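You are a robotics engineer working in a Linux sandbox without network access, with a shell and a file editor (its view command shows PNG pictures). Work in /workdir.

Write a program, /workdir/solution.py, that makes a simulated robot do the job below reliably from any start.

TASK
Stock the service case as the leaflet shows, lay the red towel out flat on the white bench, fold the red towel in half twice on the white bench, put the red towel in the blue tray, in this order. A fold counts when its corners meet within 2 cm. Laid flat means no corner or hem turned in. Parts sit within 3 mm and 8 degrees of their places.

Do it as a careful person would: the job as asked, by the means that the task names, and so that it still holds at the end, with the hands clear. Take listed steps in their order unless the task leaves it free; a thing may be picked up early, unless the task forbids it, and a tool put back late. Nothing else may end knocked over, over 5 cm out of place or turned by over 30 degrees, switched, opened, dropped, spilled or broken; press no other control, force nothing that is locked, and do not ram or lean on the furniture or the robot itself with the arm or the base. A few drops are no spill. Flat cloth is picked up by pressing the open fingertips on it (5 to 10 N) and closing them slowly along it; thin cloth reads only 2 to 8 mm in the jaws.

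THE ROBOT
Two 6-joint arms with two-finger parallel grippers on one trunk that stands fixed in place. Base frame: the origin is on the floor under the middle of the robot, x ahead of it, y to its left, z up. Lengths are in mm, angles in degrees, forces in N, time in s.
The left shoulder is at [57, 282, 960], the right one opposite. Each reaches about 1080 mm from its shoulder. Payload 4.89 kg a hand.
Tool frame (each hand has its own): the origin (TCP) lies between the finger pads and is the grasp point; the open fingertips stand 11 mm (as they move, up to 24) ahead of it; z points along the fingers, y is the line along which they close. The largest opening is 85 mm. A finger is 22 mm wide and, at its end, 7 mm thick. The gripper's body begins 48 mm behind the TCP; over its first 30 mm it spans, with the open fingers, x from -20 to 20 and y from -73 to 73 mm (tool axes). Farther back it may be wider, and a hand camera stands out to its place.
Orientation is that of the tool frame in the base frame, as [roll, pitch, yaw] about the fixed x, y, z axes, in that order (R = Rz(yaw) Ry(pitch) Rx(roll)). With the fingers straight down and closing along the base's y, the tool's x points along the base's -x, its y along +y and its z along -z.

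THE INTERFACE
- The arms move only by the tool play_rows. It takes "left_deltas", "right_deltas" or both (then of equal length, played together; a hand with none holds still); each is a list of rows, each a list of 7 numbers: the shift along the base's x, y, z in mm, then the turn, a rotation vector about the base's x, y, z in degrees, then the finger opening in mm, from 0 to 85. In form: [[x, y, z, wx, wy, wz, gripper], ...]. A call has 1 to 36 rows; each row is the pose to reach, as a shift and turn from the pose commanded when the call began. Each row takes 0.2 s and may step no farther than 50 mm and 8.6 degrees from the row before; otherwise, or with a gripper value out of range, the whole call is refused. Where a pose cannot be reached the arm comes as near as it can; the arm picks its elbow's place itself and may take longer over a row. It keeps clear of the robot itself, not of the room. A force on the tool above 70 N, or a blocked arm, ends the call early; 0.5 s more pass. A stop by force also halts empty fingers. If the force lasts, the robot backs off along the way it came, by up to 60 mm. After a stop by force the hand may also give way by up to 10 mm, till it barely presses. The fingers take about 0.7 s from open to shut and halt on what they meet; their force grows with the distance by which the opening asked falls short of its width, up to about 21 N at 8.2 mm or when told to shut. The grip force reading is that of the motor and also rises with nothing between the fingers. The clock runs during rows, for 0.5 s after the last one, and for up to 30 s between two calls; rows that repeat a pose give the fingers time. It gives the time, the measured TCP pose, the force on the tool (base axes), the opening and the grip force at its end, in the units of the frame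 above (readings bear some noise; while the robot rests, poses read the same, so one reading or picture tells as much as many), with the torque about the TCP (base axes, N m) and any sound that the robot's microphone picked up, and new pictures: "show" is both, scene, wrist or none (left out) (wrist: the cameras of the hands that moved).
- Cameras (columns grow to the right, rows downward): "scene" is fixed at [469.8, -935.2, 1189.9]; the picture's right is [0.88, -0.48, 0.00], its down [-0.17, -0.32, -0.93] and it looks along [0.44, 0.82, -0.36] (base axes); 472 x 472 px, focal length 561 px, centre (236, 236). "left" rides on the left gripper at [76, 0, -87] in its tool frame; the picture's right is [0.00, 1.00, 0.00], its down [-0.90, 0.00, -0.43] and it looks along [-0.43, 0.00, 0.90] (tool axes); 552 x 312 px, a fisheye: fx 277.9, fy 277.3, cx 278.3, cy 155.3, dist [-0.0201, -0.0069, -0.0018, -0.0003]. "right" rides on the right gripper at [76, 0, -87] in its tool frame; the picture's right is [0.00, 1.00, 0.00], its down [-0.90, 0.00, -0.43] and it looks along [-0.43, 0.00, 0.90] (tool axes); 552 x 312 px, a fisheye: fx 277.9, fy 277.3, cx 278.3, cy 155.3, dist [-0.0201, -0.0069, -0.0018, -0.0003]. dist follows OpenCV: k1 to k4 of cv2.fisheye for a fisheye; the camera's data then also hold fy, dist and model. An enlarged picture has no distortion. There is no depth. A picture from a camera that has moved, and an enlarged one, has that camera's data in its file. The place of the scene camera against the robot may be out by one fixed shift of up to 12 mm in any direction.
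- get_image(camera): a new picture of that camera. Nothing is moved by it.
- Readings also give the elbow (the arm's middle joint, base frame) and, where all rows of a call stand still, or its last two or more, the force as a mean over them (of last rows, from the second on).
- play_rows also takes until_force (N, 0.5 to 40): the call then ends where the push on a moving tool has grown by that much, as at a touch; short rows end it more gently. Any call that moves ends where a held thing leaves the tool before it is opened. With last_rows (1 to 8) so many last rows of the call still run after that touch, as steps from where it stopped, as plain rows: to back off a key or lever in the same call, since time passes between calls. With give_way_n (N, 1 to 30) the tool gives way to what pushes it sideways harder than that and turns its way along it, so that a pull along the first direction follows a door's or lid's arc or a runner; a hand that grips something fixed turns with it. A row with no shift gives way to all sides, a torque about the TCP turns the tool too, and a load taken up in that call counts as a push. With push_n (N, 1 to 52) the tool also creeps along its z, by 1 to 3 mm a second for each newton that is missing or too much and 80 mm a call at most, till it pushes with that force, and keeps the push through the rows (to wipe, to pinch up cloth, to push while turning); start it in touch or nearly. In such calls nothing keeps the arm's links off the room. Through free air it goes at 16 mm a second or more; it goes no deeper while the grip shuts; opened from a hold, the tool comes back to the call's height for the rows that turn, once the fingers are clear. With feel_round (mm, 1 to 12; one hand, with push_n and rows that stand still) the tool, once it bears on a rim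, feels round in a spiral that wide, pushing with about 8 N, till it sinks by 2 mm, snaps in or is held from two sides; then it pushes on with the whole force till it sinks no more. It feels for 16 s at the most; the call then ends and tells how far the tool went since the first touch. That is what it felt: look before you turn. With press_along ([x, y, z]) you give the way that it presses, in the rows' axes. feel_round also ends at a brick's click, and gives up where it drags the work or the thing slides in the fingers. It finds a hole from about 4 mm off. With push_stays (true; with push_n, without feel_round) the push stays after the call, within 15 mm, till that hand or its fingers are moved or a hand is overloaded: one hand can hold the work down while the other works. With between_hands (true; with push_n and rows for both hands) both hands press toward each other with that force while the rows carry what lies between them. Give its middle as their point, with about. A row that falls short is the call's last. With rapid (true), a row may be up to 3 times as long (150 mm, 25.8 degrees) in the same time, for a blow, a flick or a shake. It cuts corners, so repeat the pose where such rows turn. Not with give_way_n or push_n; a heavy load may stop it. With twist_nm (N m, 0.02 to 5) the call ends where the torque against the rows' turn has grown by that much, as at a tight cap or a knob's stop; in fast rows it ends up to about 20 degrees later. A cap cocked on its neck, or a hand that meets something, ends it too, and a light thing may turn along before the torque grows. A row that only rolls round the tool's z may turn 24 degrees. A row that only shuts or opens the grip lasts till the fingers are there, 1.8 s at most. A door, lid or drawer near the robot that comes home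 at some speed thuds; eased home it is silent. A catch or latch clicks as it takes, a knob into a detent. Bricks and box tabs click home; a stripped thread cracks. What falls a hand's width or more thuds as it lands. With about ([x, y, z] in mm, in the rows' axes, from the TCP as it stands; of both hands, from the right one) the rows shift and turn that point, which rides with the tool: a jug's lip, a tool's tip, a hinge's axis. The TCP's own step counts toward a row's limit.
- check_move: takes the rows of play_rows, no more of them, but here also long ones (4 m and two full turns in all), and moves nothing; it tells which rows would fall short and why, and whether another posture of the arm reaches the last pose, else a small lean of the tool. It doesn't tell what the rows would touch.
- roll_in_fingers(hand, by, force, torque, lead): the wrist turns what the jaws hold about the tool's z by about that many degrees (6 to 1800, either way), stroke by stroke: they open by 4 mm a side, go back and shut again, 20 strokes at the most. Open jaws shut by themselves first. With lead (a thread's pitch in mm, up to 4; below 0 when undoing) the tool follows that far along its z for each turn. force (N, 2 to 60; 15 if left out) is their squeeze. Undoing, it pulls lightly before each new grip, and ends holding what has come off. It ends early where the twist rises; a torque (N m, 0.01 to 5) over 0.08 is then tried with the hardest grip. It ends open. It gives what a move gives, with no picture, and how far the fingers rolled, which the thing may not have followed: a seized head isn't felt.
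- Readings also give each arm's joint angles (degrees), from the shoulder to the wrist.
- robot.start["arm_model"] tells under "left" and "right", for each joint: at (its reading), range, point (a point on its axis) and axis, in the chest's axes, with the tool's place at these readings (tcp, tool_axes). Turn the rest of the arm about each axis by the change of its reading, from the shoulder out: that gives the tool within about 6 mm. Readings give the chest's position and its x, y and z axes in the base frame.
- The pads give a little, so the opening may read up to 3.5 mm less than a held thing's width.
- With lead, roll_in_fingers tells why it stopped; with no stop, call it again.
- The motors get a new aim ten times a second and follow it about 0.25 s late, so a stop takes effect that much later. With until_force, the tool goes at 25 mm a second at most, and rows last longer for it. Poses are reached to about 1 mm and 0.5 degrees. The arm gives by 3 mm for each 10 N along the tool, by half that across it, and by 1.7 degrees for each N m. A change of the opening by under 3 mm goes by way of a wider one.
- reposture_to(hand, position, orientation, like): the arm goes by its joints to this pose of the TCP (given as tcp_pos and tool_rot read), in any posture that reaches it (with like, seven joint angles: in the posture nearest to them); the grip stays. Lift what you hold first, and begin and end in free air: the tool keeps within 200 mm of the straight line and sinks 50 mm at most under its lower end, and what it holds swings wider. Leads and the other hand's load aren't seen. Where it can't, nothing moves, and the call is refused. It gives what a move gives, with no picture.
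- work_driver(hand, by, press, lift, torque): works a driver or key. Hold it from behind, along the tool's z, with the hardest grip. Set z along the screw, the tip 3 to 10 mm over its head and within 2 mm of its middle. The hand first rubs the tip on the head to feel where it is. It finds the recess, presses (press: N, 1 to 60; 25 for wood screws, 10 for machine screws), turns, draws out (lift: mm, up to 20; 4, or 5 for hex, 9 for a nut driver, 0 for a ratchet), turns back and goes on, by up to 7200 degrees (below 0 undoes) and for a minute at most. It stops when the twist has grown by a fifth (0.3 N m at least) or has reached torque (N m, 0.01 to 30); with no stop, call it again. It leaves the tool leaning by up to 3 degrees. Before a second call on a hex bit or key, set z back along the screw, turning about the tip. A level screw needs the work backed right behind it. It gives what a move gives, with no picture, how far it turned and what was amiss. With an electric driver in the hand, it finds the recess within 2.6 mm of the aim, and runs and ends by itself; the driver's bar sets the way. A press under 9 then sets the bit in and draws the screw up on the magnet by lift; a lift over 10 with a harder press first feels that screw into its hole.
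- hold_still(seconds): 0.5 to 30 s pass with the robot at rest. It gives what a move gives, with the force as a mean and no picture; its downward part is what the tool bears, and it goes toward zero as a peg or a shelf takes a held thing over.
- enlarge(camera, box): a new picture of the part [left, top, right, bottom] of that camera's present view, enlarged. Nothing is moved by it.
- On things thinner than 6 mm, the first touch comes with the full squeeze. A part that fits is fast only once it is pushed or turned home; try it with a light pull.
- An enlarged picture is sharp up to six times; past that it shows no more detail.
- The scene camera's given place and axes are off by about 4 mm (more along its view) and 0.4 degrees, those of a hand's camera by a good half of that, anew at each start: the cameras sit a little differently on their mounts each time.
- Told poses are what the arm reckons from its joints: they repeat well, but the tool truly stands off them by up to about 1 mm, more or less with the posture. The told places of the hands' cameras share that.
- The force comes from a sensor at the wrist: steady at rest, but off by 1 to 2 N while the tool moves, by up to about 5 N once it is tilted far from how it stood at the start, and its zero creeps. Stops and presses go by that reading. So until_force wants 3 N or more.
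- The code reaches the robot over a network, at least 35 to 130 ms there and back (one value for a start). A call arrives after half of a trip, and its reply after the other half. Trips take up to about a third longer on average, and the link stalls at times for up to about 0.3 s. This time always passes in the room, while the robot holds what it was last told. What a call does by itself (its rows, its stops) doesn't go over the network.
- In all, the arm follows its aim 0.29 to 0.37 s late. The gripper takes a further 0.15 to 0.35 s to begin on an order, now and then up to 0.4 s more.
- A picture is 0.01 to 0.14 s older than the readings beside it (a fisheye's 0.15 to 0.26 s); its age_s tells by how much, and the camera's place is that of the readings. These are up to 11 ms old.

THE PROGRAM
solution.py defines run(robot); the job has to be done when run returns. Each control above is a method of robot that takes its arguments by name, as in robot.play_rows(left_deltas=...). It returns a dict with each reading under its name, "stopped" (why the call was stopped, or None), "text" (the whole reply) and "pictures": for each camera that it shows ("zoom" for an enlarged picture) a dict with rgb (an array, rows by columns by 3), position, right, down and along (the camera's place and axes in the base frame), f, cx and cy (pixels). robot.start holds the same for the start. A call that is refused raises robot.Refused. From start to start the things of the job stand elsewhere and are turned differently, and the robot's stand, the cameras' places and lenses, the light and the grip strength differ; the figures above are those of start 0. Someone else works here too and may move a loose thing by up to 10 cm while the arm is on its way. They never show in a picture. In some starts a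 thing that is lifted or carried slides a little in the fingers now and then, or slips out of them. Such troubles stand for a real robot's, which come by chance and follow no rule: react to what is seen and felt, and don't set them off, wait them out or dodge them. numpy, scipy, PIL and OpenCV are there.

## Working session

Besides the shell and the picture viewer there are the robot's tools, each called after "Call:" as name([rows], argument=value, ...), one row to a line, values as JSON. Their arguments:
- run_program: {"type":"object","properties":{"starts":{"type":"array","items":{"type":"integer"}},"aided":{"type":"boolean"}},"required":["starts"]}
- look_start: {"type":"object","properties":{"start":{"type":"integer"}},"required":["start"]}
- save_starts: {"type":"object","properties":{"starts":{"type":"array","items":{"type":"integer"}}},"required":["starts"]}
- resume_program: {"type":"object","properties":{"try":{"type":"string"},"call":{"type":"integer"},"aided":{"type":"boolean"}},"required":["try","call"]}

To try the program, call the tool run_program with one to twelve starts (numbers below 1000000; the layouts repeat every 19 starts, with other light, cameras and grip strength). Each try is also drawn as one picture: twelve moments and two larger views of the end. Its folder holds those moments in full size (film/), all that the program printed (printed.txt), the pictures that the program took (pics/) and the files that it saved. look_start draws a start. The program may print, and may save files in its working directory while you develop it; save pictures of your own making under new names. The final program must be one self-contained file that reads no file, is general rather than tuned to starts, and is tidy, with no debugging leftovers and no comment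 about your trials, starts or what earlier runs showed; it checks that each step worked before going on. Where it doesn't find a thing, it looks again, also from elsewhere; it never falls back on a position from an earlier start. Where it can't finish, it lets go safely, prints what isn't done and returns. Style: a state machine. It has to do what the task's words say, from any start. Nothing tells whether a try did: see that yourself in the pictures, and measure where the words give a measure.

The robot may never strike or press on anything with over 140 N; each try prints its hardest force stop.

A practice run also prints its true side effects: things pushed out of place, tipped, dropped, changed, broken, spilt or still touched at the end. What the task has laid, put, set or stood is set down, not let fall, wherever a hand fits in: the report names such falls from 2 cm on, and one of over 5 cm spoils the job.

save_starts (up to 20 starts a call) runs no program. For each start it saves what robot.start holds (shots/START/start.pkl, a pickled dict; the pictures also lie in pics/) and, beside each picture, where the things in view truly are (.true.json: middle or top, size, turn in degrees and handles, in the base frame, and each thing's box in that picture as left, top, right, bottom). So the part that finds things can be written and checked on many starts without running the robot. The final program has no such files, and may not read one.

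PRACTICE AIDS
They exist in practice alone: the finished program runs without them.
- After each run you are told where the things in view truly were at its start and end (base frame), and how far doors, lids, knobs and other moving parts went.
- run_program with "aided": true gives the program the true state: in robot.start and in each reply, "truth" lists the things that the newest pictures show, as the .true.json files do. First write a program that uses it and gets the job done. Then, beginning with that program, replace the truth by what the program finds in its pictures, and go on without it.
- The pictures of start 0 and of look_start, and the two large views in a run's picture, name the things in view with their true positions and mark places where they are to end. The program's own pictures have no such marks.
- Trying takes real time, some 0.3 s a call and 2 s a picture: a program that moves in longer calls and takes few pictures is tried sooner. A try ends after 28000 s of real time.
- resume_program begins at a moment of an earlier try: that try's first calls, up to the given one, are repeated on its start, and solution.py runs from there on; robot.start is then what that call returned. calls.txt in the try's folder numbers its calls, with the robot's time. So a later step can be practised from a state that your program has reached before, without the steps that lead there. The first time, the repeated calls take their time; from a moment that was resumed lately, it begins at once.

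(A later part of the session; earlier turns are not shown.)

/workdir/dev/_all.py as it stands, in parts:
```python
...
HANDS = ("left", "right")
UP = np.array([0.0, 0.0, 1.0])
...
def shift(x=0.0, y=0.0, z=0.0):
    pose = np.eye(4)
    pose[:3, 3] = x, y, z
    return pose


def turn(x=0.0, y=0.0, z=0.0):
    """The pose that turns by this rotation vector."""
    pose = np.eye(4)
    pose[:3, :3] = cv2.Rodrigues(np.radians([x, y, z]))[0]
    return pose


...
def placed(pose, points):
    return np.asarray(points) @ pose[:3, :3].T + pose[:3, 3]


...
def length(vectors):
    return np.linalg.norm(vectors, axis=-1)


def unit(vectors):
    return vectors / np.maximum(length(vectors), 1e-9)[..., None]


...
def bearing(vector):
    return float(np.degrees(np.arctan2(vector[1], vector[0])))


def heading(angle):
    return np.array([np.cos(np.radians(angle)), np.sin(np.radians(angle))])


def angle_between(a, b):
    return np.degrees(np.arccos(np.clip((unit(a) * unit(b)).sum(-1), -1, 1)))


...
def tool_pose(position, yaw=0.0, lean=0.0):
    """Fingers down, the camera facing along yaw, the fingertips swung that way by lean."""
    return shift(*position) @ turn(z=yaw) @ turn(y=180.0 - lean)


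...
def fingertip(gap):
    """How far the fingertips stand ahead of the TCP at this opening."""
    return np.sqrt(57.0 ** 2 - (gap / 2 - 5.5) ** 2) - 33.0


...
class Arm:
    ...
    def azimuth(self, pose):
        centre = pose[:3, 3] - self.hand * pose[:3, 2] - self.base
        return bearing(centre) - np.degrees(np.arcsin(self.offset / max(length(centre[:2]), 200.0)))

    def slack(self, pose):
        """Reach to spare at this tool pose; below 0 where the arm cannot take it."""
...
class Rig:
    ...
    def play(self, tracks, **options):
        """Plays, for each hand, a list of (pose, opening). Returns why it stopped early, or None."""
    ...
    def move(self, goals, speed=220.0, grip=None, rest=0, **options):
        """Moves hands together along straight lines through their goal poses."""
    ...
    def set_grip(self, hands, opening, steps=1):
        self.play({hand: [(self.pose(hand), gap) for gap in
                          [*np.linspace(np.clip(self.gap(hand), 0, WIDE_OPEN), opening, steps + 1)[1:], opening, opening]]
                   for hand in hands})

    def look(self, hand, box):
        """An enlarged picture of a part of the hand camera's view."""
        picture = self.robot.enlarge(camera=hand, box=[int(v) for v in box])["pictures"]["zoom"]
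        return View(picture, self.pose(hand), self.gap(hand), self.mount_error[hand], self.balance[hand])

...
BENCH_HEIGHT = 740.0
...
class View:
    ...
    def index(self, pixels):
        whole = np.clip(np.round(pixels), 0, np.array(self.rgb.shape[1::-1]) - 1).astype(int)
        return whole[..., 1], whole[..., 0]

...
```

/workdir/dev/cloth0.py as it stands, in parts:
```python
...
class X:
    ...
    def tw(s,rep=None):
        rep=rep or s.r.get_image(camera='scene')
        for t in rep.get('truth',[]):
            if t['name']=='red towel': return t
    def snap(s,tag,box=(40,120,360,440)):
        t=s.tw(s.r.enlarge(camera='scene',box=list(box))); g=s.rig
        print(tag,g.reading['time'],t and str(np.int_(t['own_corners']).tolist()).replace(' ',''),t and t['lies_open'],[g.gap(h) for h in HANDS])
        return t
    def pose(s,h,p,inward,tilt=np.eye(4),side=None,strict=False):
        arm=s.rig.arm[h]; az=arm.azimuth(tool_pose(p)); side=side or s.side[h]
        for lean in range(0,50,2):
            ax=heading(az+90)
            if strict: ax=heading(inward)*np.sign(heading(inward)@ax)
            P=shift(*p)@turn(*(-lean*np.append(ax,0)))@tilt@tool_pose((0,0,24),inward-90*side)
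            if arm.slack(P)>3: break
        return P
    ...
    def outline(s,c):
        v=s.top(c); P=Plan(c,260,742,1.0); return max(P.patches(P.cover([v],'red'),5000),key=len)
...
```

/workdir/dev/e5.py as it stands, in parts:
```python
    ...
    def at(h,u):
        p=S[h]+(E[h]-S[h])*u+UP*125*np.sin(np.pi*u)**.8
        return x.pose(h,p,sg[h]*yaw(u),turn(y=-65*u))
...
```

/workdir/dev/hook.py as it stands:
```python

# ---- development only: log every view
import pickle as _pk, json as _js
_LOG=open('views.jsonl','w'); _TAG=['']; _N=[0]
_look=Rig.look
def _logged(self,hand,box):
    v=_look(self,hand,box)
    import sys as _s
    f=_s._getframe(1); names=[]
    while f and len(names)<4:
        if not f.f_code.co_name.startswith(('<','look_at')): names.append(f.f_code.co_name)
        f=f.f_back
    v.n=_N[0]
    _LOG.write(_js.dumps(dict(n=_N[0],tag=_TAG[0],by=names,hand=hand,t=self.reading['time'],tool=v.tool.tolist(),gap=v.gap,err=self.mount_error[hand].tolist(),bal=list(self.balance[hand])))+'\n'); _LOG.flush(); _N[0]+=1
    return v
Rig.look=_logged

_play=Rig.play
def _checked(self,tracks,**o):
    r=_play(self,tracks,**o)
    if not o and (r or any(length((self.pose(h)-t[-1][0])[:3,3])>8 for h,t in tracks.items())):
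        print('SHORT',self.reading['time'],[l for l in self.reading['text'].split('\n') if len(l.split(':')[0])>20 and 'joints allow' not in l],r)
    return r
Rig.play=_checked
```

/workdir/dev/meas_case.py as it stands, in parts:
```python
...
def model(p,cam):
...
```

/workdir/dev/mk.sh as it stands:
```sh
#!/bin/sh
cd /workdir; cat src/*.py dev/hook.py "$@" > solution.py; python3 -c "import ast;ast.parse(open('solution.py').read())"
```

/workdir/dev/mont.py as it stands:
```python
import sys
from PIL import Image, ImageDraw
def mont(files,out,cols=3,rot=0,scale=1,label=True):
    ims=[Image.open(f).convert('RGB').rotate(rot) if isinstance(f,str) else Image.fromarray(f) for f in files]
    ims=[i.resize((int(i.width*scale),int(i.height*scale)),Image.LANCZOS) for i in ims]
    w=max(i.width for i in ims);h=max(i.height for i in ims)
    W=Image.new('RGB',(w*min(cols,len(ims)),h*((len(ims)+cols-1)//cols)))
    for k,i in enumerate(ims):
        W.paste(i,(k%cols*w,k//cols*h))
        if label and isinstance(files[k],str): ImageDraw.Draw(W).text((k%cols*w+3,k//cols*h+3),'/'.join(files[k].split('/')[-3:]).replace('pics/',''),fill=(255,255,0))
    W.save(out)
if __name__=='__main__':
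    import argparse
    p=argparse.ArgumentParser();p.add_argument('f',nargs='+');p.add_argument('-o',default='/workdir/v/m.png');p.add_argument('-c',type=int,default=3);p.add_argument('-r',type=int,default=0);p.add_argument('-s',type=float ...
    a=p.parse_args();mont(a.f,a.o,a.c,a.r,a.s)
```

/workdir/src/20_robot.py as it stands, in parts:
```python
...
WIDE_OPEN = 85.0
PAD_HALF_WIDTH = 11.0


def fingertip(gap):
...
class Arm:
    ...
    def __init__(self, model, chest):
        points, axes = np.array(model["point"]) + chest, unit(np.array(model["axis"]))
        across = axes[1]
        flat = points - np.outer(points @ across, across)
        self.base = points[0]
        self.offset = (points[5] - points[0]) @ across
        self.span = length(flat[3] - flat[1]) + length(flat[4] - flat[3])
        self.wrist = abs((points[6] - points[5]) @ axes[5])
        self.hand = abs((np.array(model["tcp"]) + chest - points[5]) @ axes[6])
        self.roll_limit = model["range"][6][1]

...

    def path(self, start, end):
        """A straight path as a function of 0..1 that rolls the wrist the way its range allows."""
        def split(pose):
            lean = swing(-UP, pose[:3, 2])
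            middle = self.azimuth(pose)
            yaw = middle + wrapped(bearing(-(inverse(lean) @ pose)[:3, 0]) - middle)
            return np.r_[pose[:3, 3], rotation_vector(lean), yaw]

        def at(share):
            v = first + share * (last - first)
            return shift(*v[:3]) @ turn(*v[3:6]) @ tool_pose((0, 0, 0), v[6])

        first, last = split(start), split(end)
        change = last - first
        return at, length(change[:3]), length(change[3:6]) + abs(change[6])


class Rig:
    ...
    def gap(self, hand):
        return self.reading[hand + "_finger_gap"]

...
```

View /workdir/v/m.png

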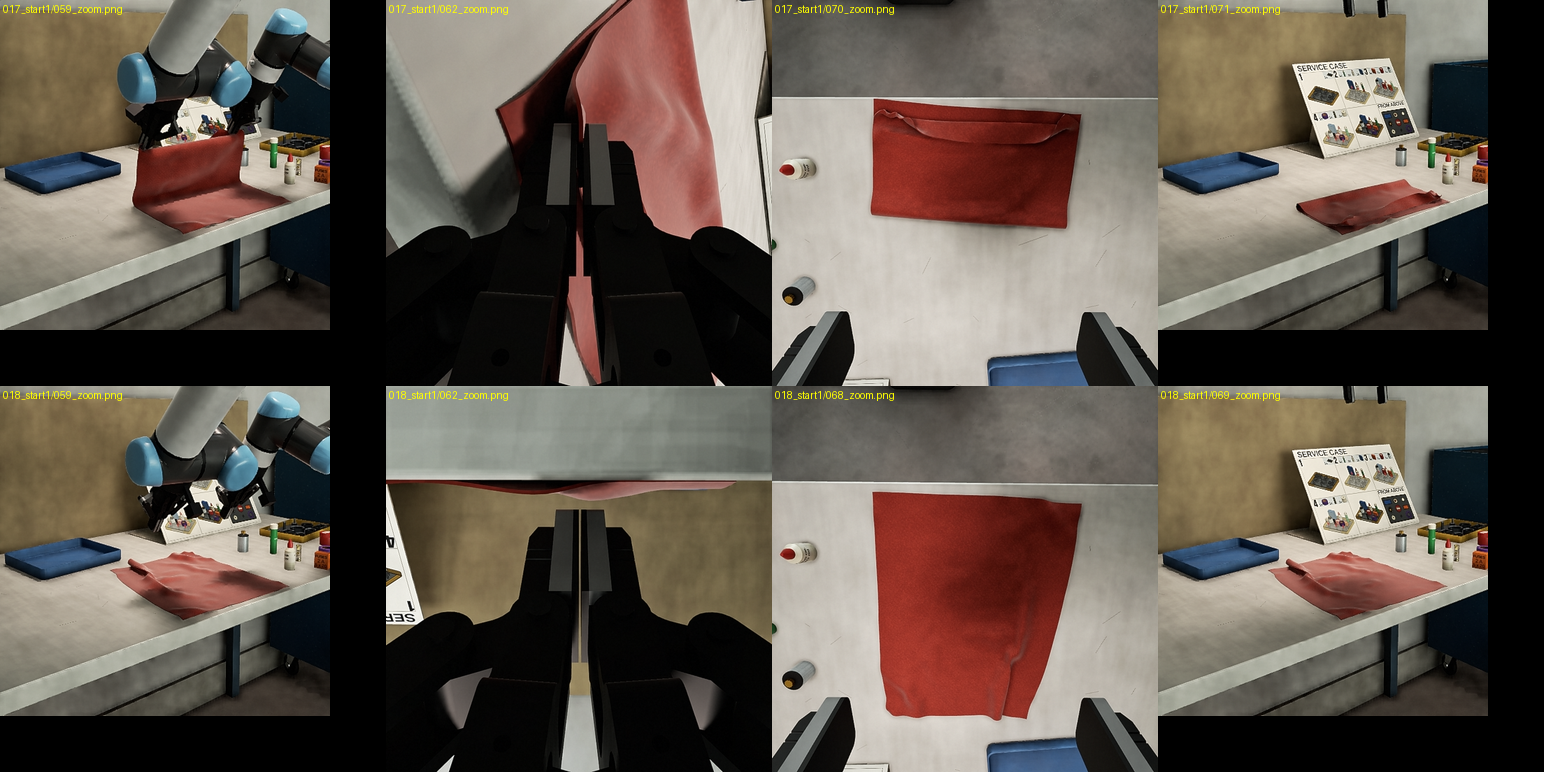

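```bash
cd /workdir && cat > dev/e6.py <<'E'
SG={'left':1,'right':-1}
def corners(x): return np.array(x.tw()['own_corners'])
def slide(x):
    g=x.rig; C=corners(x)[:,:2]; C=C[np.argsort(C[:,0])][:2]; r,l=C[np.argsort(C[:,1])]; N={'left':l,'right':r}
    P={h:tool_pose((N[h][0]+45,N[h][1]-SG[h]*35,743+fingertip(24))) for h in HANDS}
    g.move({h:[shift(z=90)@p,shift(z=20)@p] for h,p in P.items()},grip=24); g.move(P,speed=50)
    g.play({h:[(shift(x=(578-N[h][0])*u)@P[h],24) for u in [0]*6+list(np.linspace(0,1,8))+[1]] for h in HANDS},push_n=4)
    g.move({h:shift(z=60)@g.pose(h) for h in HANDS}); x.snap('slid')
def take(x,l,r,hands=HANDS,inset=16,splay=15,z=741):
    g=x.rig; B=shift(*((l+r)/2)[:2],z); N={'left':l,'right':r}
    K={h:shift(594-B[0,3],N[h][1]-B[1,3]-SG[h]*inset)@turn(z=-SG[h]*splay)@tool_pose((0,0,0),0,90)@turn(z=SG[h]*90)@shift(z=-24) for h in hands}
    B2=shift(600,0,z)@turn(y=15)@shift(-600,0,-z)@B
    g.move({h:[shift(-70,0,70)@B2@K[h],shift(-40,0,0)@B2@K[h]] for h in hands},grip=50)
    g.move({h:B2@K[h] for h in hands},speed=60,rest=1); g.set_grip(hands,0,3); g.look('left',[178,112,378,312])
    return K,B
def go(x,K,way,speed=90,**o):
    def one(h,p,pitch,yaw):
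        P=shift(p[0],p[1],741+p[2])@turn(z=yaw)@turn(y=pitch)@K[h]; arm=x.rig.arm[h]; t=placed(P,(0,0,24)); ax=np.append(heading(arm.azimuth(P)+90),0)
        for lean in range(0,50,2):
            Q=shift(*t)@turn(*(-lean*ax))@shift(*-t)@P
            if arm.slack(Q)>3: return Q
        print('unreach',h,p,pitch,yaw); return P
    return x.rig.move({h:[one(h,*w) for w in way] for h in K},speed=speed,**o)
def letgo(x,hands,op=24):
    g=x.rig; g.set_grip(hands,op); g.move({h:[g.pose(h)@shift(z=-40),shift(z=100)@g.pose(h)@shift(z=-40)] for h in hands},speed=100)
def view(x,c,tag):
    x.rig.move({'right':tool_pose((600,-400,1000))}); o=x.outline(c); x.snap(tag); return o
def fold1(x):
    C=corners(x); i=np.argsort(C[:,0]); r,l=C[i[:2]][np.argsort(C[i[:2],1])]; K,B=take(x,l,r); cy=B[1,3]; L=350; W=l[1]-r[1]; cx=578+W/2; y0=230
    go(x,K,[((600,cy,60),35,0),((700,cy,200),70,0),((cx+60,cy,L+25),90,0),((cx,cy+40,L+25),90,-30),((cx,y0,L+25),90,-60),((cx,y0+45,L+15),90,-90)],rest=3); x.snap('turned')
    go(x,K,[((cx,y0-25,L-20),90,-90),((cx,y0-L/2-35,L/2-15),90,-90),((cx,y0-L/4,L/4+15),70,-90)],speed=70); x.snap('half')
    b=corners(x)[i[2:]]; b=b[np.argsort(b[:,0])]; m=b.mean(0); yaw=bearing(b[1]-b[0])-90
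    go(x,K,[((m[0],m[1]-4,20),55,yaw)],speed=60); letgo(x,HANDS); return view(x,(730,140),'folded')
def fold2(x,o):
    n=o[o[:,0]<615]; l,r=np.array([578,n[:,1].max()]),np.array([578,n[:,1].min()]); K,B=take(x,l,r,z=742); cy=B[1,3]; L=300; i=np.argsort(corners(x)[:,0])[2:]
    go(x,K,[((600,cy,60),35,0),((700,cy,180),70,0),((760,cy,L+25),90,0),((570,cy,L+25),90,0),((570,cy,L-70),90,0)],rest=2); x.snap('hang')
    go(x,K,[((578+L/2+35,cy,L/2-15),90,0),((578+L/4,cy,L/4+15),50,0)],speed=70); x.snap('half')
    b=corners(x)[i].mean(0)
    go(x,K,[((b[0],b[1]-(l[1]-cy),16),15,0)],speed=60); letgo(x,HANDS); return view(x,(700,140),'folded')
def run(robot):
    x=X(robot); slide(x); o=fold1(x); o=fold2(x,o)
    n=o[o[:,0]<615]; l,r=np.array([578,n[:,1].max()]),np.array([578,n[:,1].min()]); K,B=take(x,l,r,['left'],60,0,744); cy=B[1,3]
    go(x,K,[((600,cy,60),30,0),((700,cy,200),45,0)],rest=2); x.snap('lifted')
E
dev/mk.sh dev/resume.py dev/cloth0.py dev/e6.py
```

```text
(no output)
```

Call:
resume_program(try="011_start1", call=34, aided=true)

```text
start 1: the program ran to its end; ended at 214 s after 52 calls; force stops 0; side effects: none; picture: runs/019_start1/film.png
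truly, at the start (base frame, mm): service case middle [914.0, -401.0, 756.0], turned 98.0 degrees; belt carton middle [660.0, -487.0, 775.0], turned -102.0 degrees; rod oil bottle middle [696.0, -93.0, 778.0], turned 159.0 degrees; swab tube middle [813.0, -169.0, 781.0], turned -68.0 degrees; spare feed motor middle [883.0, -123.0, 769.0], turned -146.0 degrees; grease pot middle [774.0, -358.0, 758.0], turned -99.0 degrees; fuse carton middle [648.0, -161.0, 760.0], turned 15.0 degrees; flanged idler middle [754.0, -468.0, 749.0], turned -153.0 degrees; idler spring middle [725.0, -166.0, 761.0], turned 46.0 degrees; small tape roll middle [713.0, -272.0, 749.0], turned 177.0 degrees; red towel middle [751.0, 323.0, 760.0], its own corners [[713.0, 338.0, 741.0], [693.0, 201.0, 742.0], [776.0, 234.0, 776.0], [816.0, 439.0, 741.0]], 34% lying open; white bench top [945.0, 50.0, 740.0], turned -90.0 degrees; blue tray top [1107.0, 302.0, 744.0], turned -85.0 degrees; spring stand middle [655.0, -375.0, 749.0], turned 0.0 degrees
truly, at the end (base frame, mm): service case middle [914.0, -401.0, 756.0], turned 98.0 degrees; belt carton middle [660.0, -487.0, 775.0], turned -102.0 degrees; rod oil bottle middle [729.0, -126.0, 753.0], turned -129.0 degrees; swab tube middle [813.0, -169.0, 781.0], turned -68.0 degrees; spare feed motor middle [883.0, -123.0, 769.0], turned -146.0 degrees; grease pot middle [774.0, -358.0, 758.0], turned -99.0 degrees; fuse carton middle [648.0, -161.0, 760.0], turned 15.0 degrees; flanged idler middle [754.0, -468.0, 749.0], turned -153.0 degrees; idler spring middle [725.0, -166.0, 761.0], turned 46.0 degrees; small tape roll middle [713.0, -272.0, 749.0], turned 177.0 degrees; red towel middle [756.0, 153.0, 740.0], its own corners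 [[580.0, 8.0, 734.0], [927.0, 6.0, 741.0], [932.0, 295.0, 741.0], [589.0, 302.0, 724.0]], 98% lying open; white bench top [945.0, 50.0, 740.0], turned -90.0 degrees; blue tray top [1107.0, 302.0, 744.0], turned -85.0 degrees; spring stand middle [655.0, -375.0, 749.0], turned 0.0 degrees
7.0 [[580,8,734],[926,12,741],[932,295,741],[589,302,724]] 0.98 [23.7, 24.4]
SHORT 113.5 [] None
SHORT 114.5 ['left hand out of reach, approached as far as the arm can: row 1 (row 1: joint 4 at its end (1 is at the shoulder); short by 5.0 mm and 4.0 degrees)'] None
unreach left (np.float64(725.0), 275, 365) 90 -90
SHORT 127.1 ['left hand out of reach, approached as far as the arm can: row 5 (row 5: joint 3 at its end (1 is at the shoulder); short by 3.0 mm and 2.0 degrees)'] None
turned 127.1 [[580,8,734],[926,12,741],[932,295,741],[589,302,724]] 0.98 [0.0, 0.0]
unreach left (np.float64(725.0), 205, 330) 90 -90
unreach left (np.float64(725.0), 142.5, 102.5) 70 -90
SHORT 128.1 ['left hand out of reach, approached as far as the arm can: row 1 (row 1: joint 3 at its end (1 is at the shoulder); short by 7.0 mm and 2.0 degrees)'] None
half 128.1 [[580,8,734],[926,12,741],[932,295,741],[589,302,724]] 0.98 [0.0, 0.0]
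folded 152.3 [[580,8,734],[927,6,741],[932,295,741],[589,302,724]] 0.98 [84.8, 23.9]
SHORT 159.1 ['left hand out of reach, approached as far as the arm can: row 1 (row 1: joint 4 at its end (1 is at the shoulder); short by 17.0 mm and 5.0 degrees)'] None
SHORT 160.2 ['left hand out of reach, approached as far as the arm can: row 2 (row 2: joint 4 at its end (1 is at the shoulder); short by 11.0 mm and 1.0 degrees)'] None
hang 172.9 [[580,8,734],[927,6,741],[932,295,741],[589,302,724]] 0.98 [0.0, 0.0]
half 178.8 [[580,8,734],[927,6,741],[932,295,741],[589,302,724]] 0.98 [0.0, 0.0]
SHORT 185.1 ['the right forearm leant on something, up to 51 N', 'hardest press of base, trunk or arm so far: 60 N', 'stopped in row 20 (right hand): the arm was blocked (forearm on something outside); the commanded pose is now the measured one'] stopped in row 20 (right hand): the arm was blocked (forearm on something outside); the commanded pose is now the measured one
folded 200.1 [[580,8,734],[927,6,741],[932,295,741],[589,302,724]] 0.98 [85.3, 23.9]
SHORT 205.9 ['left hand out of reach, approached as far as the arm can: row 24 (row 24: joint 4 at its end (1 is at the shoulder); short by 15.0 mm and 4.0 degrees)', 'hardest press of base, trunk or arm so far: 60 N'] None
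SHORT 207.6 ['left hand out of reach, approached as far as the arm can: row 5 (row 5: joint 4 at its end (1 is at the shoulder); short by 11.0 mm and 1.0 degrees)', 'hardest press of base, trunk or arm so far: 60 N'] None
lifted 214.3 [[580,8,734],[927,6,741],[932,295,741],[589,302,724]] 0.98 [0.0, 23.9]
```

```bash
cd /workdir && python3 dev/mont.py $(ls runs/019_start1/pics/*zoom.png | tail -12) -c 4 -s 0.7
```

```text
(no output)
```

View /workdir/v/m.png

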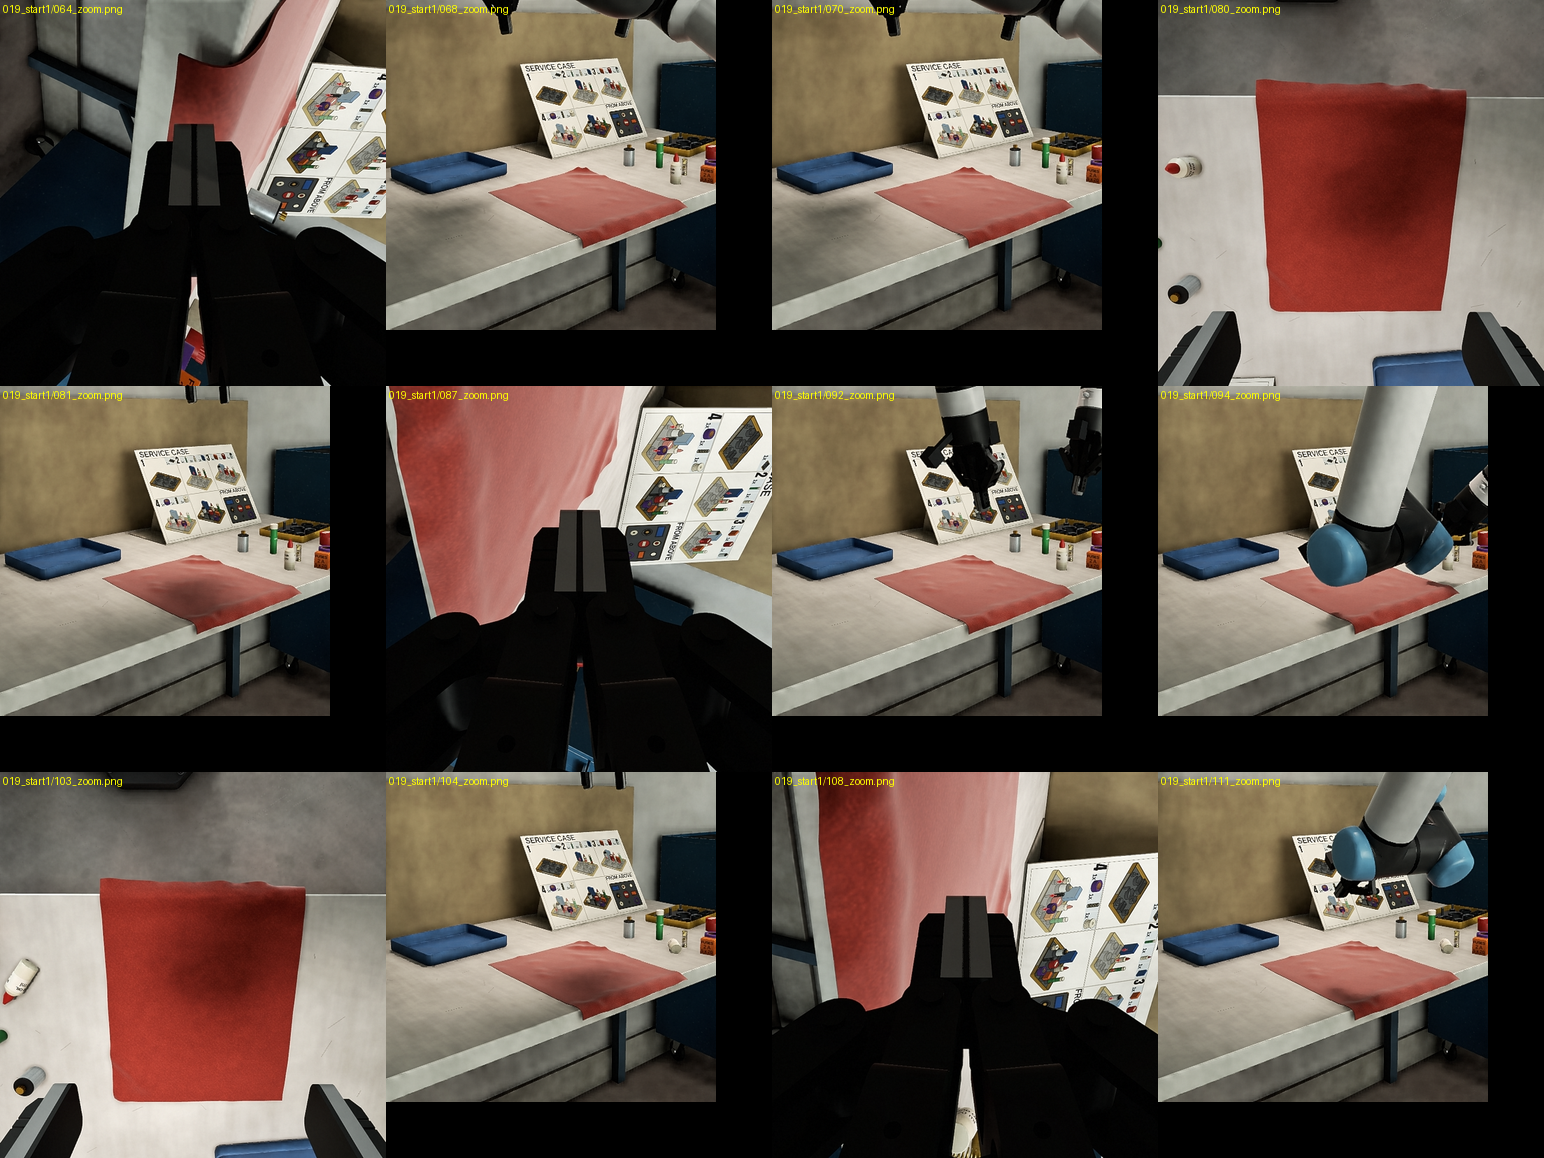

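```bash
cd /workdir && python3 - <<'E'
import pickle,numpy as np
s=pickle.load(open('/workdir/shots/1/start.pkl','rb'))
for h in('left','right'):
    m=s['arm_model'][h]
    for k in m: print(h,k,np.round(np.array(m[k],float),2).tolist() if not isinstance(m[k],str) else m[k])
E
tail -n 30 runs/019_start1/printed.txt | head -3; ls runs/019_start1
```

```text
left at [0.96, 18.25, 0.0, 91.82, 110.01, 90.0, 1.01]
left range [[-170.0, 170.0], [-95.0, 112.0], [0.0, 0.0], [2.0, 164.0], [-66.0, 273.0], [-170.0, 170.0], [-175.0, 175.0]]
left point [[60.0, 420.0, 0.0], [57.7, 282.0, 0.0], [57.7, 282.0, 0.0], [192.9, 410.8, 403.6], [561.1, 404.6, 269.2], [559.0, 277.6, 269.2], [658.9, 276.0, 169.1]]
left axis [[0.0, 0.0, -1.0], [0.02, 1.0, 0.0], [0.0, 0.0, 0.0], [0.02, 1.0, 0.0], [-0.02, -1.0, 0.0], [1.0, -0.02, -0.0], [0.0, -0.0, 1.0]]
left slides [0.0, 0.0, 0.0, 0.0, 0.0, 0.0, 0.0]
left tcp [658.7, 276.0, 27.0]
left tool_axes [[-1.0, -0.0, 0.0], [-0.0, 1.0, 0.0], [-0.0, 0.0, -1.0]]
right at [9.05, 20.06, 0.0, 79.81, 99.88, 89.98, 9.02]
right range [[-170.0, 170.0], [-95.0, 112.0], [0.0, 0.0], [2.0, 164.0], [-66.0, 273.0], [-170.0, 170.0], [-175.0, 175.0]]
right point [[60.0, -420.0, 0.0], [38.3, -283.7, 0.0], [38.3, -283.7, 0.0], [202.9, -390.2, 399.2], [584.3, -329.4, 332.1], [564.3, -204.0, 332.1], [663.1, -188.2, 232.1]]
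right axis [[0.0, 0.0, 1.0], [-0.16, 0.99, 0.0], [0.0, 0.0, 0.0], [-0.16, 0.99, 0.0], [0.16, -0.99, 0.0], [-0.99, -0.16, -0.0], [0.0, 0.0, -1.0]]
right slides [0.0, 0.0, 0.0, 0.0, 0.0, 0.0, 0.0]
right tcp [663.1, -188.2, 90.0]
right tool_axes [[-1.0, -0.0, -0.0], [-0.0, 1.0, 0.0], [0.0, 0.0, -1.0]]
slid 107.0 [[580,8,734],[926,12,741],[932,295,741],[589,302,724]] 0.98 [23.7, 24.4]
SHORT 113.5 [] None
SHORT 114.5 ['left hand out of reach, approached as far as the arm can: row 1 (row 1: joint 4 at its end (1 is at the shoulder); short by 5.0 mm and 4.0 degrees)'] None
calls.txt
film
film.png
pics
printed.txt
solution.py
views.jsonl
```

```bash
cd /workdir && python3 - <<'E'
s=open('src/20_robot.py').read()
a=s.index("        self.span = length"); b=s.index("    def path(")
s=s[:a]+'''        self.upper, self.fore = length(flat[3] - flat[1]), length(flat[4] - flat[3])
        self.wrist = abs((points[6] - points[5]) @ axes[5])
        self.hand = abs((np.array(model["tcp"]) + chest - points[5]) @ axes[6])
        self.bend_limit, self.roll_limit = model["range"][4][1], model["range"][6][1]

    def azimuth(self, pose):
        centre = pose[:3, 3] - self.hand * pose[:3, 2] - self.base
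        return bearing(centre) - np.degrees(np.arcsin(self.offset / max(length(centre[:2]), 200.0)))

    def knuckles(self, pose):
        """The middles of the three wrist joints, from the forearm's end outward."""
        across = np.append(heading(self.azimuth(pose) + 90), 0)
        last = pose[:3, 3] - self.hand * pose[:3, 2]
        middle = last - self.wrist * unit(np.cross(pose[:3, 2], across))
        return np.array([middle - self.offset * across, middle, last])

    def slack(self, pose):
        """Room to spare at this tool pose; below 0 where the arm cannot take it or would meet the bench."""
        knuckles = self.knuckles(pose)
        outward = np.append(heading(self.azimuth(pose)), 0)
        end, link = knuckles[0] - self.base, knuckles[2] - knuckles[1]
        span = length(end)
        opening = np.arccos(np.clip((span ** 2 + self.fore ** 2 - self.upper ** 2) / (2 * span * self.fore), -1, 1))
        bend = np.degrees(np.arctan2(end @ outward, end[2]) + opening + np.arctan2(link[2], link @ outward))
        roll = angle_between(pose[:3, 0], -link)
        sideways = abs(90 - angle_between(pose[:3, 2], np.cross(UP, outward)))
        over_bench = np.hypot(np.maximum(self.bench_edge - knuckles[:, 0], 0), np.maximum(knuckles[:, 2] - BENCH_HEIGHT, 0))
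        return min(self.upper + self.fore - 8 - span, span - 260, 3 * (self.bend_limit - 4 - bend),
                   3 * (self.roll_limit - 6 - roll), 3 * (68 - sideways), over_bench.min() - KNUCKLE_RADIUS)

'''+s[b:]
s=s.replace("PAD_HALF_WIDTH = 11.0\n","PAD_HALF_WIDTH = 11.0\nKNUCKLE_RADIUS = 75.0\n").replace("        self.base = points[0]\n","        self.base, self.bench_edge = points[0], 590.0\n")
open('src/20_robot.py','w').write(s)
s=open('dev/e6.py').read()
s=s.replace("inset=16,splay=15,z=741):","inset=16,splay=15,z=741,cam=SG):").replace("turn(z=-SG[h]*splay)@tool_pose((0,0,0),0,90)@turn(z=SG[h]*90)","turn(z=-cam[h]*splay)@tool_pose((0,0,0),0,90)@turn(z=cam[h]*90)")
s=s.replace("@turn(y=15)@","@turn(y=30)@").replace("[shift(-70,0,70)@B2@K[h],shift(-40,0,0)@B2@K[h]]","[shift(-40,0,70)@B2@K[h],shift(-30,0,0)@B2@K[h]]").replace("grip=50)","grip=60)")
s=s.replace("K,B=take(x,l,r); cy","K,B=take(x,l,r,splay=10,cam={'left':-1,'right':-1}); cy").replace("16),15,0)","16),30,0)").replace("y0=230","y0=210")
s=s.replace("    return K,B","    print([g.gap(h) for h in hands]); assert all(g.gap(h)>.3 for h in hands)\n    return K,B").replace("print('unreach',h,p,pitch,yaw); return P","raise Exception(('unreach',h,p,pitch,yaw))")
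open('dev/e6.py','w').write(s)
E
dev/mk.sh dev/resume.py dev/cloth0.py dev/e6.py
```

```text
(no output)
```

Call:
resume_program(try="011_start1", call=34, aided=true)

```text
start 1: the program crashed; ended at 117 s after 12 calls; force stops 0; side effects: shop towel is still touched; picture: runs/020_start1/film.png
truly, at the start (base frame, mm): service case middle [914.0, -401.0, 756.0], turned 98.0 degrees; belt carton middle [660.0, -487.0, 775.0], turned -102.0 degrees; rod oil bottle middle [696.0, -93.0, 778.0], turned 159.0 degrees; swab tube middle [813.0, -169.0, 781.0], turned -68.0 degrees; spare feed motor middle [883.0, -123.0, 769.0], turned -146.0 degrees; grease pot middle [774.0, -358.0, 758.0], turned -99.0 degrees; fuse carton middle [648.0, -161.0, 760.0], turned 15.0 degrees; flanged idler middle [754.0, -468.0, 749.0], turned -153.0 degrees; idler spring middle [725.0, -166.0, 761.0], turned 46.0 degrees; small tape roll middle [713.0, -272.0, 749.0], turned 177.0 degrees; red towel middle [751.0, 323.0, 760.0], its own corners [[713.0, 338.0, 741.0], [693.0, 201.0, 742.0], [776.0, 234.0, 776.0], [816.0, 439.0, 741.0]], 34% lying open; white bench top [945.0, 50.0, 740.0], turned -90.0 degrees; blue tray top [1107.0, 302.0, 744.0], turned -85.0 degrees; spring stand middle [655.0, -375.0, 749.0], turned 0.0 degrees
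truly, at the end (base frame, mm): service case middle [914.0, -401.0, 756.0], turned 98.0 degrees; belt carton middle [660.0, -487.0, 775.0], turned -102.0 degrees; rod oil bottle middle [696.0, -93.0, 778.0], turned 159.0 degrees; swab tube middle [813.0, -169.0, 781.0], turned -68.0 degrees; spare feed motor middle [883.0, -123.0, 769.0], turned -146.0 degrees; grease pot middle [774.0, -358.0, 758.0], turned -99.0 degrees; fuse carton middle [648.0, -161.0, 760.0], turned 15.0 degrees; flanged idler middle [754.0, -468.0, 749.0], turned -153.0 degrees; idler spring middle [725.0, -166.0, 761.0], turned 46.0 degrees; small tape roll middle [713.0, -272.0, 749.0], turned 177.0 degrees; red towel middle [756.0, 153.0, 741.0], its own corners [[582.0, 8.0, 752.0], [925.0, 12.0, 741.0], [932.0, 295.0, 741.0], [590.0, 302.0, 724.0]], 98% lying open; white bench top [945.0, 50.0, 740.0], turned -90.0 degrees; blue tray top [1107.0, 302.0, 744.0], turned -85.0 degrees; spring stand middle [655.0, -375.0, 749.0], turned 0.0 degrees
slid 107.0 [[580,8,733],[925,12,741],[932,295,741],[589,302,724]] 0.98 [23.7, 24.4]
[0.0, 1.5]
Traceback (most recent call last):
  File "solution.py", line 926, in run
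    x=X(robot); slide(x); o=fold1(x); o=fold2(x,o)
                            ~~~~~^^^
  File "solution.py", line 914, in fold1
    C=corners(x); i=np.argsort(C[:,0]); r,l=C[i[:2]][np.argsort(C[i[:2],1])]; K,B=take(x,l,r,splay=10,cam={'left':-1,'right':-1}); cy=B[1,3]; L=350; W=l[1]-r[1]; cx=578+W/2; y0=210
                                                                                  ~~~~^^^^^^^^^^^^^^^^^^^^^^^^^^^^^^^^^^^^^^^^^^^
  File "solution.py", line 899, in take
    print([g.gap(h) for h in hands]); assert all(g.gap(h)>.3 for h in hands)
                                             ~~~^^^^^^^^^^^^^^^^^^^^^^^^^^^^
AssertionError
```

```bash
cd /workdir && python3 dev/mont.py $(ls runs/020_start1/pics/*zoom.png | tail -12) -c 4 -s 0.7
```

```text
(no output)
```

View /workdir/v/m.png

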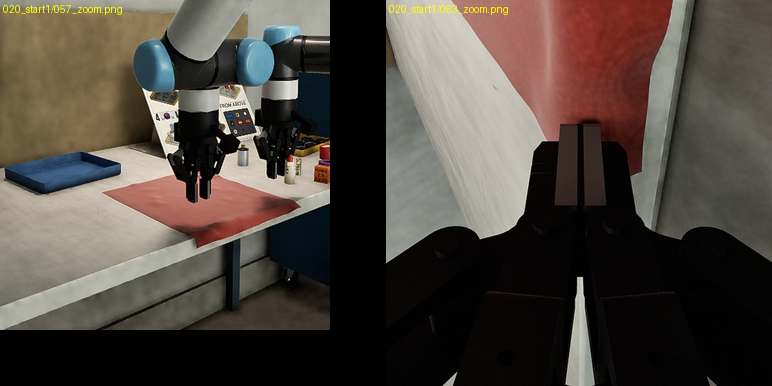

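```bash
cd /workdir && python3 - <<'E'
s=open('dev/e6.py').read()
a=s.index("    g.move({h:[shift(-40,0,70)"); b=s.index("    print([g.gap")
s=s[:a]+'''    def at(h,dx,dz,op):
        F=B2@K[h]@shift(z=24); return shift(dx,0,dz)@F@shift(0,np.sign(F[2,1])*op/2,-fingertip(op))
    g.move({h:[at(h,-35,60,60),at(h,-35,-38,60)] for h in hands},grip=60)
    g.move({h:[at(h,0,-38,60),at(h,0,-2,60)] for h in hands},speed=50)
    g.play({h:[(at(h,0,-2,o),o) for o in [*np.linspace(50,0,6),0,0,0]] for h in hands}); g.look('left',[178,112,378,312])
'''+s[b:]
open('dev/e6.py','w').write(s)
E
dev/mk.sh dev/resume.py dev/cloth0.py dev/e6.py
```

```text
(no output)
```

Call:
resume_program(try="011_start1", call=34, aided=true)

```text
start 1: the program ran to its end; ended at 212 s after 49 calls; force stops 0; side effects: shop towel is still touched; picture: runs/021_start1/film.png
truly, at the start (base frame, mm): service case middle [914.0, -401.0, 756.0], turned 98.0 degrees; belt carton middle [660.0, -487.0, 775.0], turned -102.0 degrees; rod oil bottle middle [696.0, -93.0, 778.0], turned 159.0 degrees; swab tube middle [813.0, -169.0, 781.0], turned -68.0 degrees; spare feed motor middle [883.0, -123.0, 769.0], turned -146.0 degrees; grease pot middle [774.0, -358.0, 758.0], turned -99.0 degrees; fuse carton middle [648.0, -161.0, 760.0], turned 15.0 degrees; flanged idler middle [754.0, -468.0, 749.0], turned -153.0 degrees; idler spring middle [725.0, -166.0, 761.0], turned 46.0 degrees; small tape roll middle [713.0, -272.0, 749.0], turned 177.0 degrees; red towel middle [751.0, 323.0, 760.0], its own corners [[713.0, 338.0, 741.0], [693.0, 201.0, 742.0], [776.0, 234.0, 776.0], [816.0, 439.0, 741.0]], 34% lying open; white bench top [945.0, 50.0, 740.0], turned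 -90.0 degrees; blue tray top [1107.0, 302.0, 744.0], turned -85.0 degrees; spring stand middle [655.0, -375.0, 749.0], turned 0.0 degrees
truly, at the end (base frame, mm): service case middle [914.0, -401.0, 756.0], turned 98.0 degrees; belt carton middle [660.0, -487.0, 775.0], turned -102.0 degrees; rod oil bottle middle [696.0, -93.0, 778.0], turned 159.0 degrees; swab tube middle [813.0, -169.0, 781.0], turned -68.0 degrees; spare feed motor middle [883.0, -123.0, 769.0], turned -146.0 degrees; grease pot middle [774.0, -358.0, 758.0], turned -99.0 degrees; fuse carton middle [648.0, -161.0, 760.0], turned 15.0 degrees; flanged idler middle [754.0, -468.0, 749.0], turned -153.0 degrees; idler spring middle [725.0, -166.0, 761.0], turned 46.0 degrees; small tape roll middle [713.0, -272.0, 749.0], turned 177.0 degrees; red towel middle [653.0, 146.0, 818.0], its own corners [[691.0, 213.0, 937.0], [679.0, 199.0, 930.0], [613.0, 234.0, 765.0], [585.0, 234.0, 702.0]], 22% lying open; white bench top [945.0, 50.0, 740.0], turned -90.0 degrees; blue tray top [1107.0, 302.0, 744.0], turned -85.0 degrees; spring stand middle [655.0, -375.0, 749.0], turned 0.0 degrees
slid 107.0 [[580,9,733],[925,13,741],[931,296,741],[589,303,724]] 0.98 [23.7, 24.4]
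[10.4, 2.0]
turned 129.1 [[578,254,1111],[590,250,762],[872,234,766],[868,255,1098]] 0.08 [2.8, 2.0]
half 137.0 [[579,126,851],[590,215,746],[876,208,742],[867,119,836]] 0.53 [2.8, 2.0]
SHORT 143.7 ['right hand out of reach, approached as far as the arm can: row 3 (row 3: joint 3 at its end (1 is at the shoulder); short by 6.0 mm and 0.0 degrees)'] None
folded 151.2 [[589,228,746],[586,217,743],[875,217,741],[879,218,742]] 0.5 [85.3, 23.9]
[3.2, 2.8]
hang 172.4 [[571,226,964],[570,225,969],[568,218,673],[567,212,669]] 0.05 [2.8, 2.4]
half 178.4 [[657,226,827],[654,224,829],[583,221,675],[584,216,669]] 0.23 [2.8, 2.4]
folded 196.6 [[579,215,739],[575,211,735],[586,215,657],[587,213,654]] 0.19 [85.3, 23.7]
[2.8]
lifted 211.4 [[691,213,937],[679,199,930],[613,234,765],[584,234,703]] 0.22 [2.8, 23.7]
```

```bash
cd /workdir && python3 dev/mont.py $(ls runs/021_start1/pics/*zoom.png | tail -12) -c 4 -s 0.7
```

```text
(no output)
```

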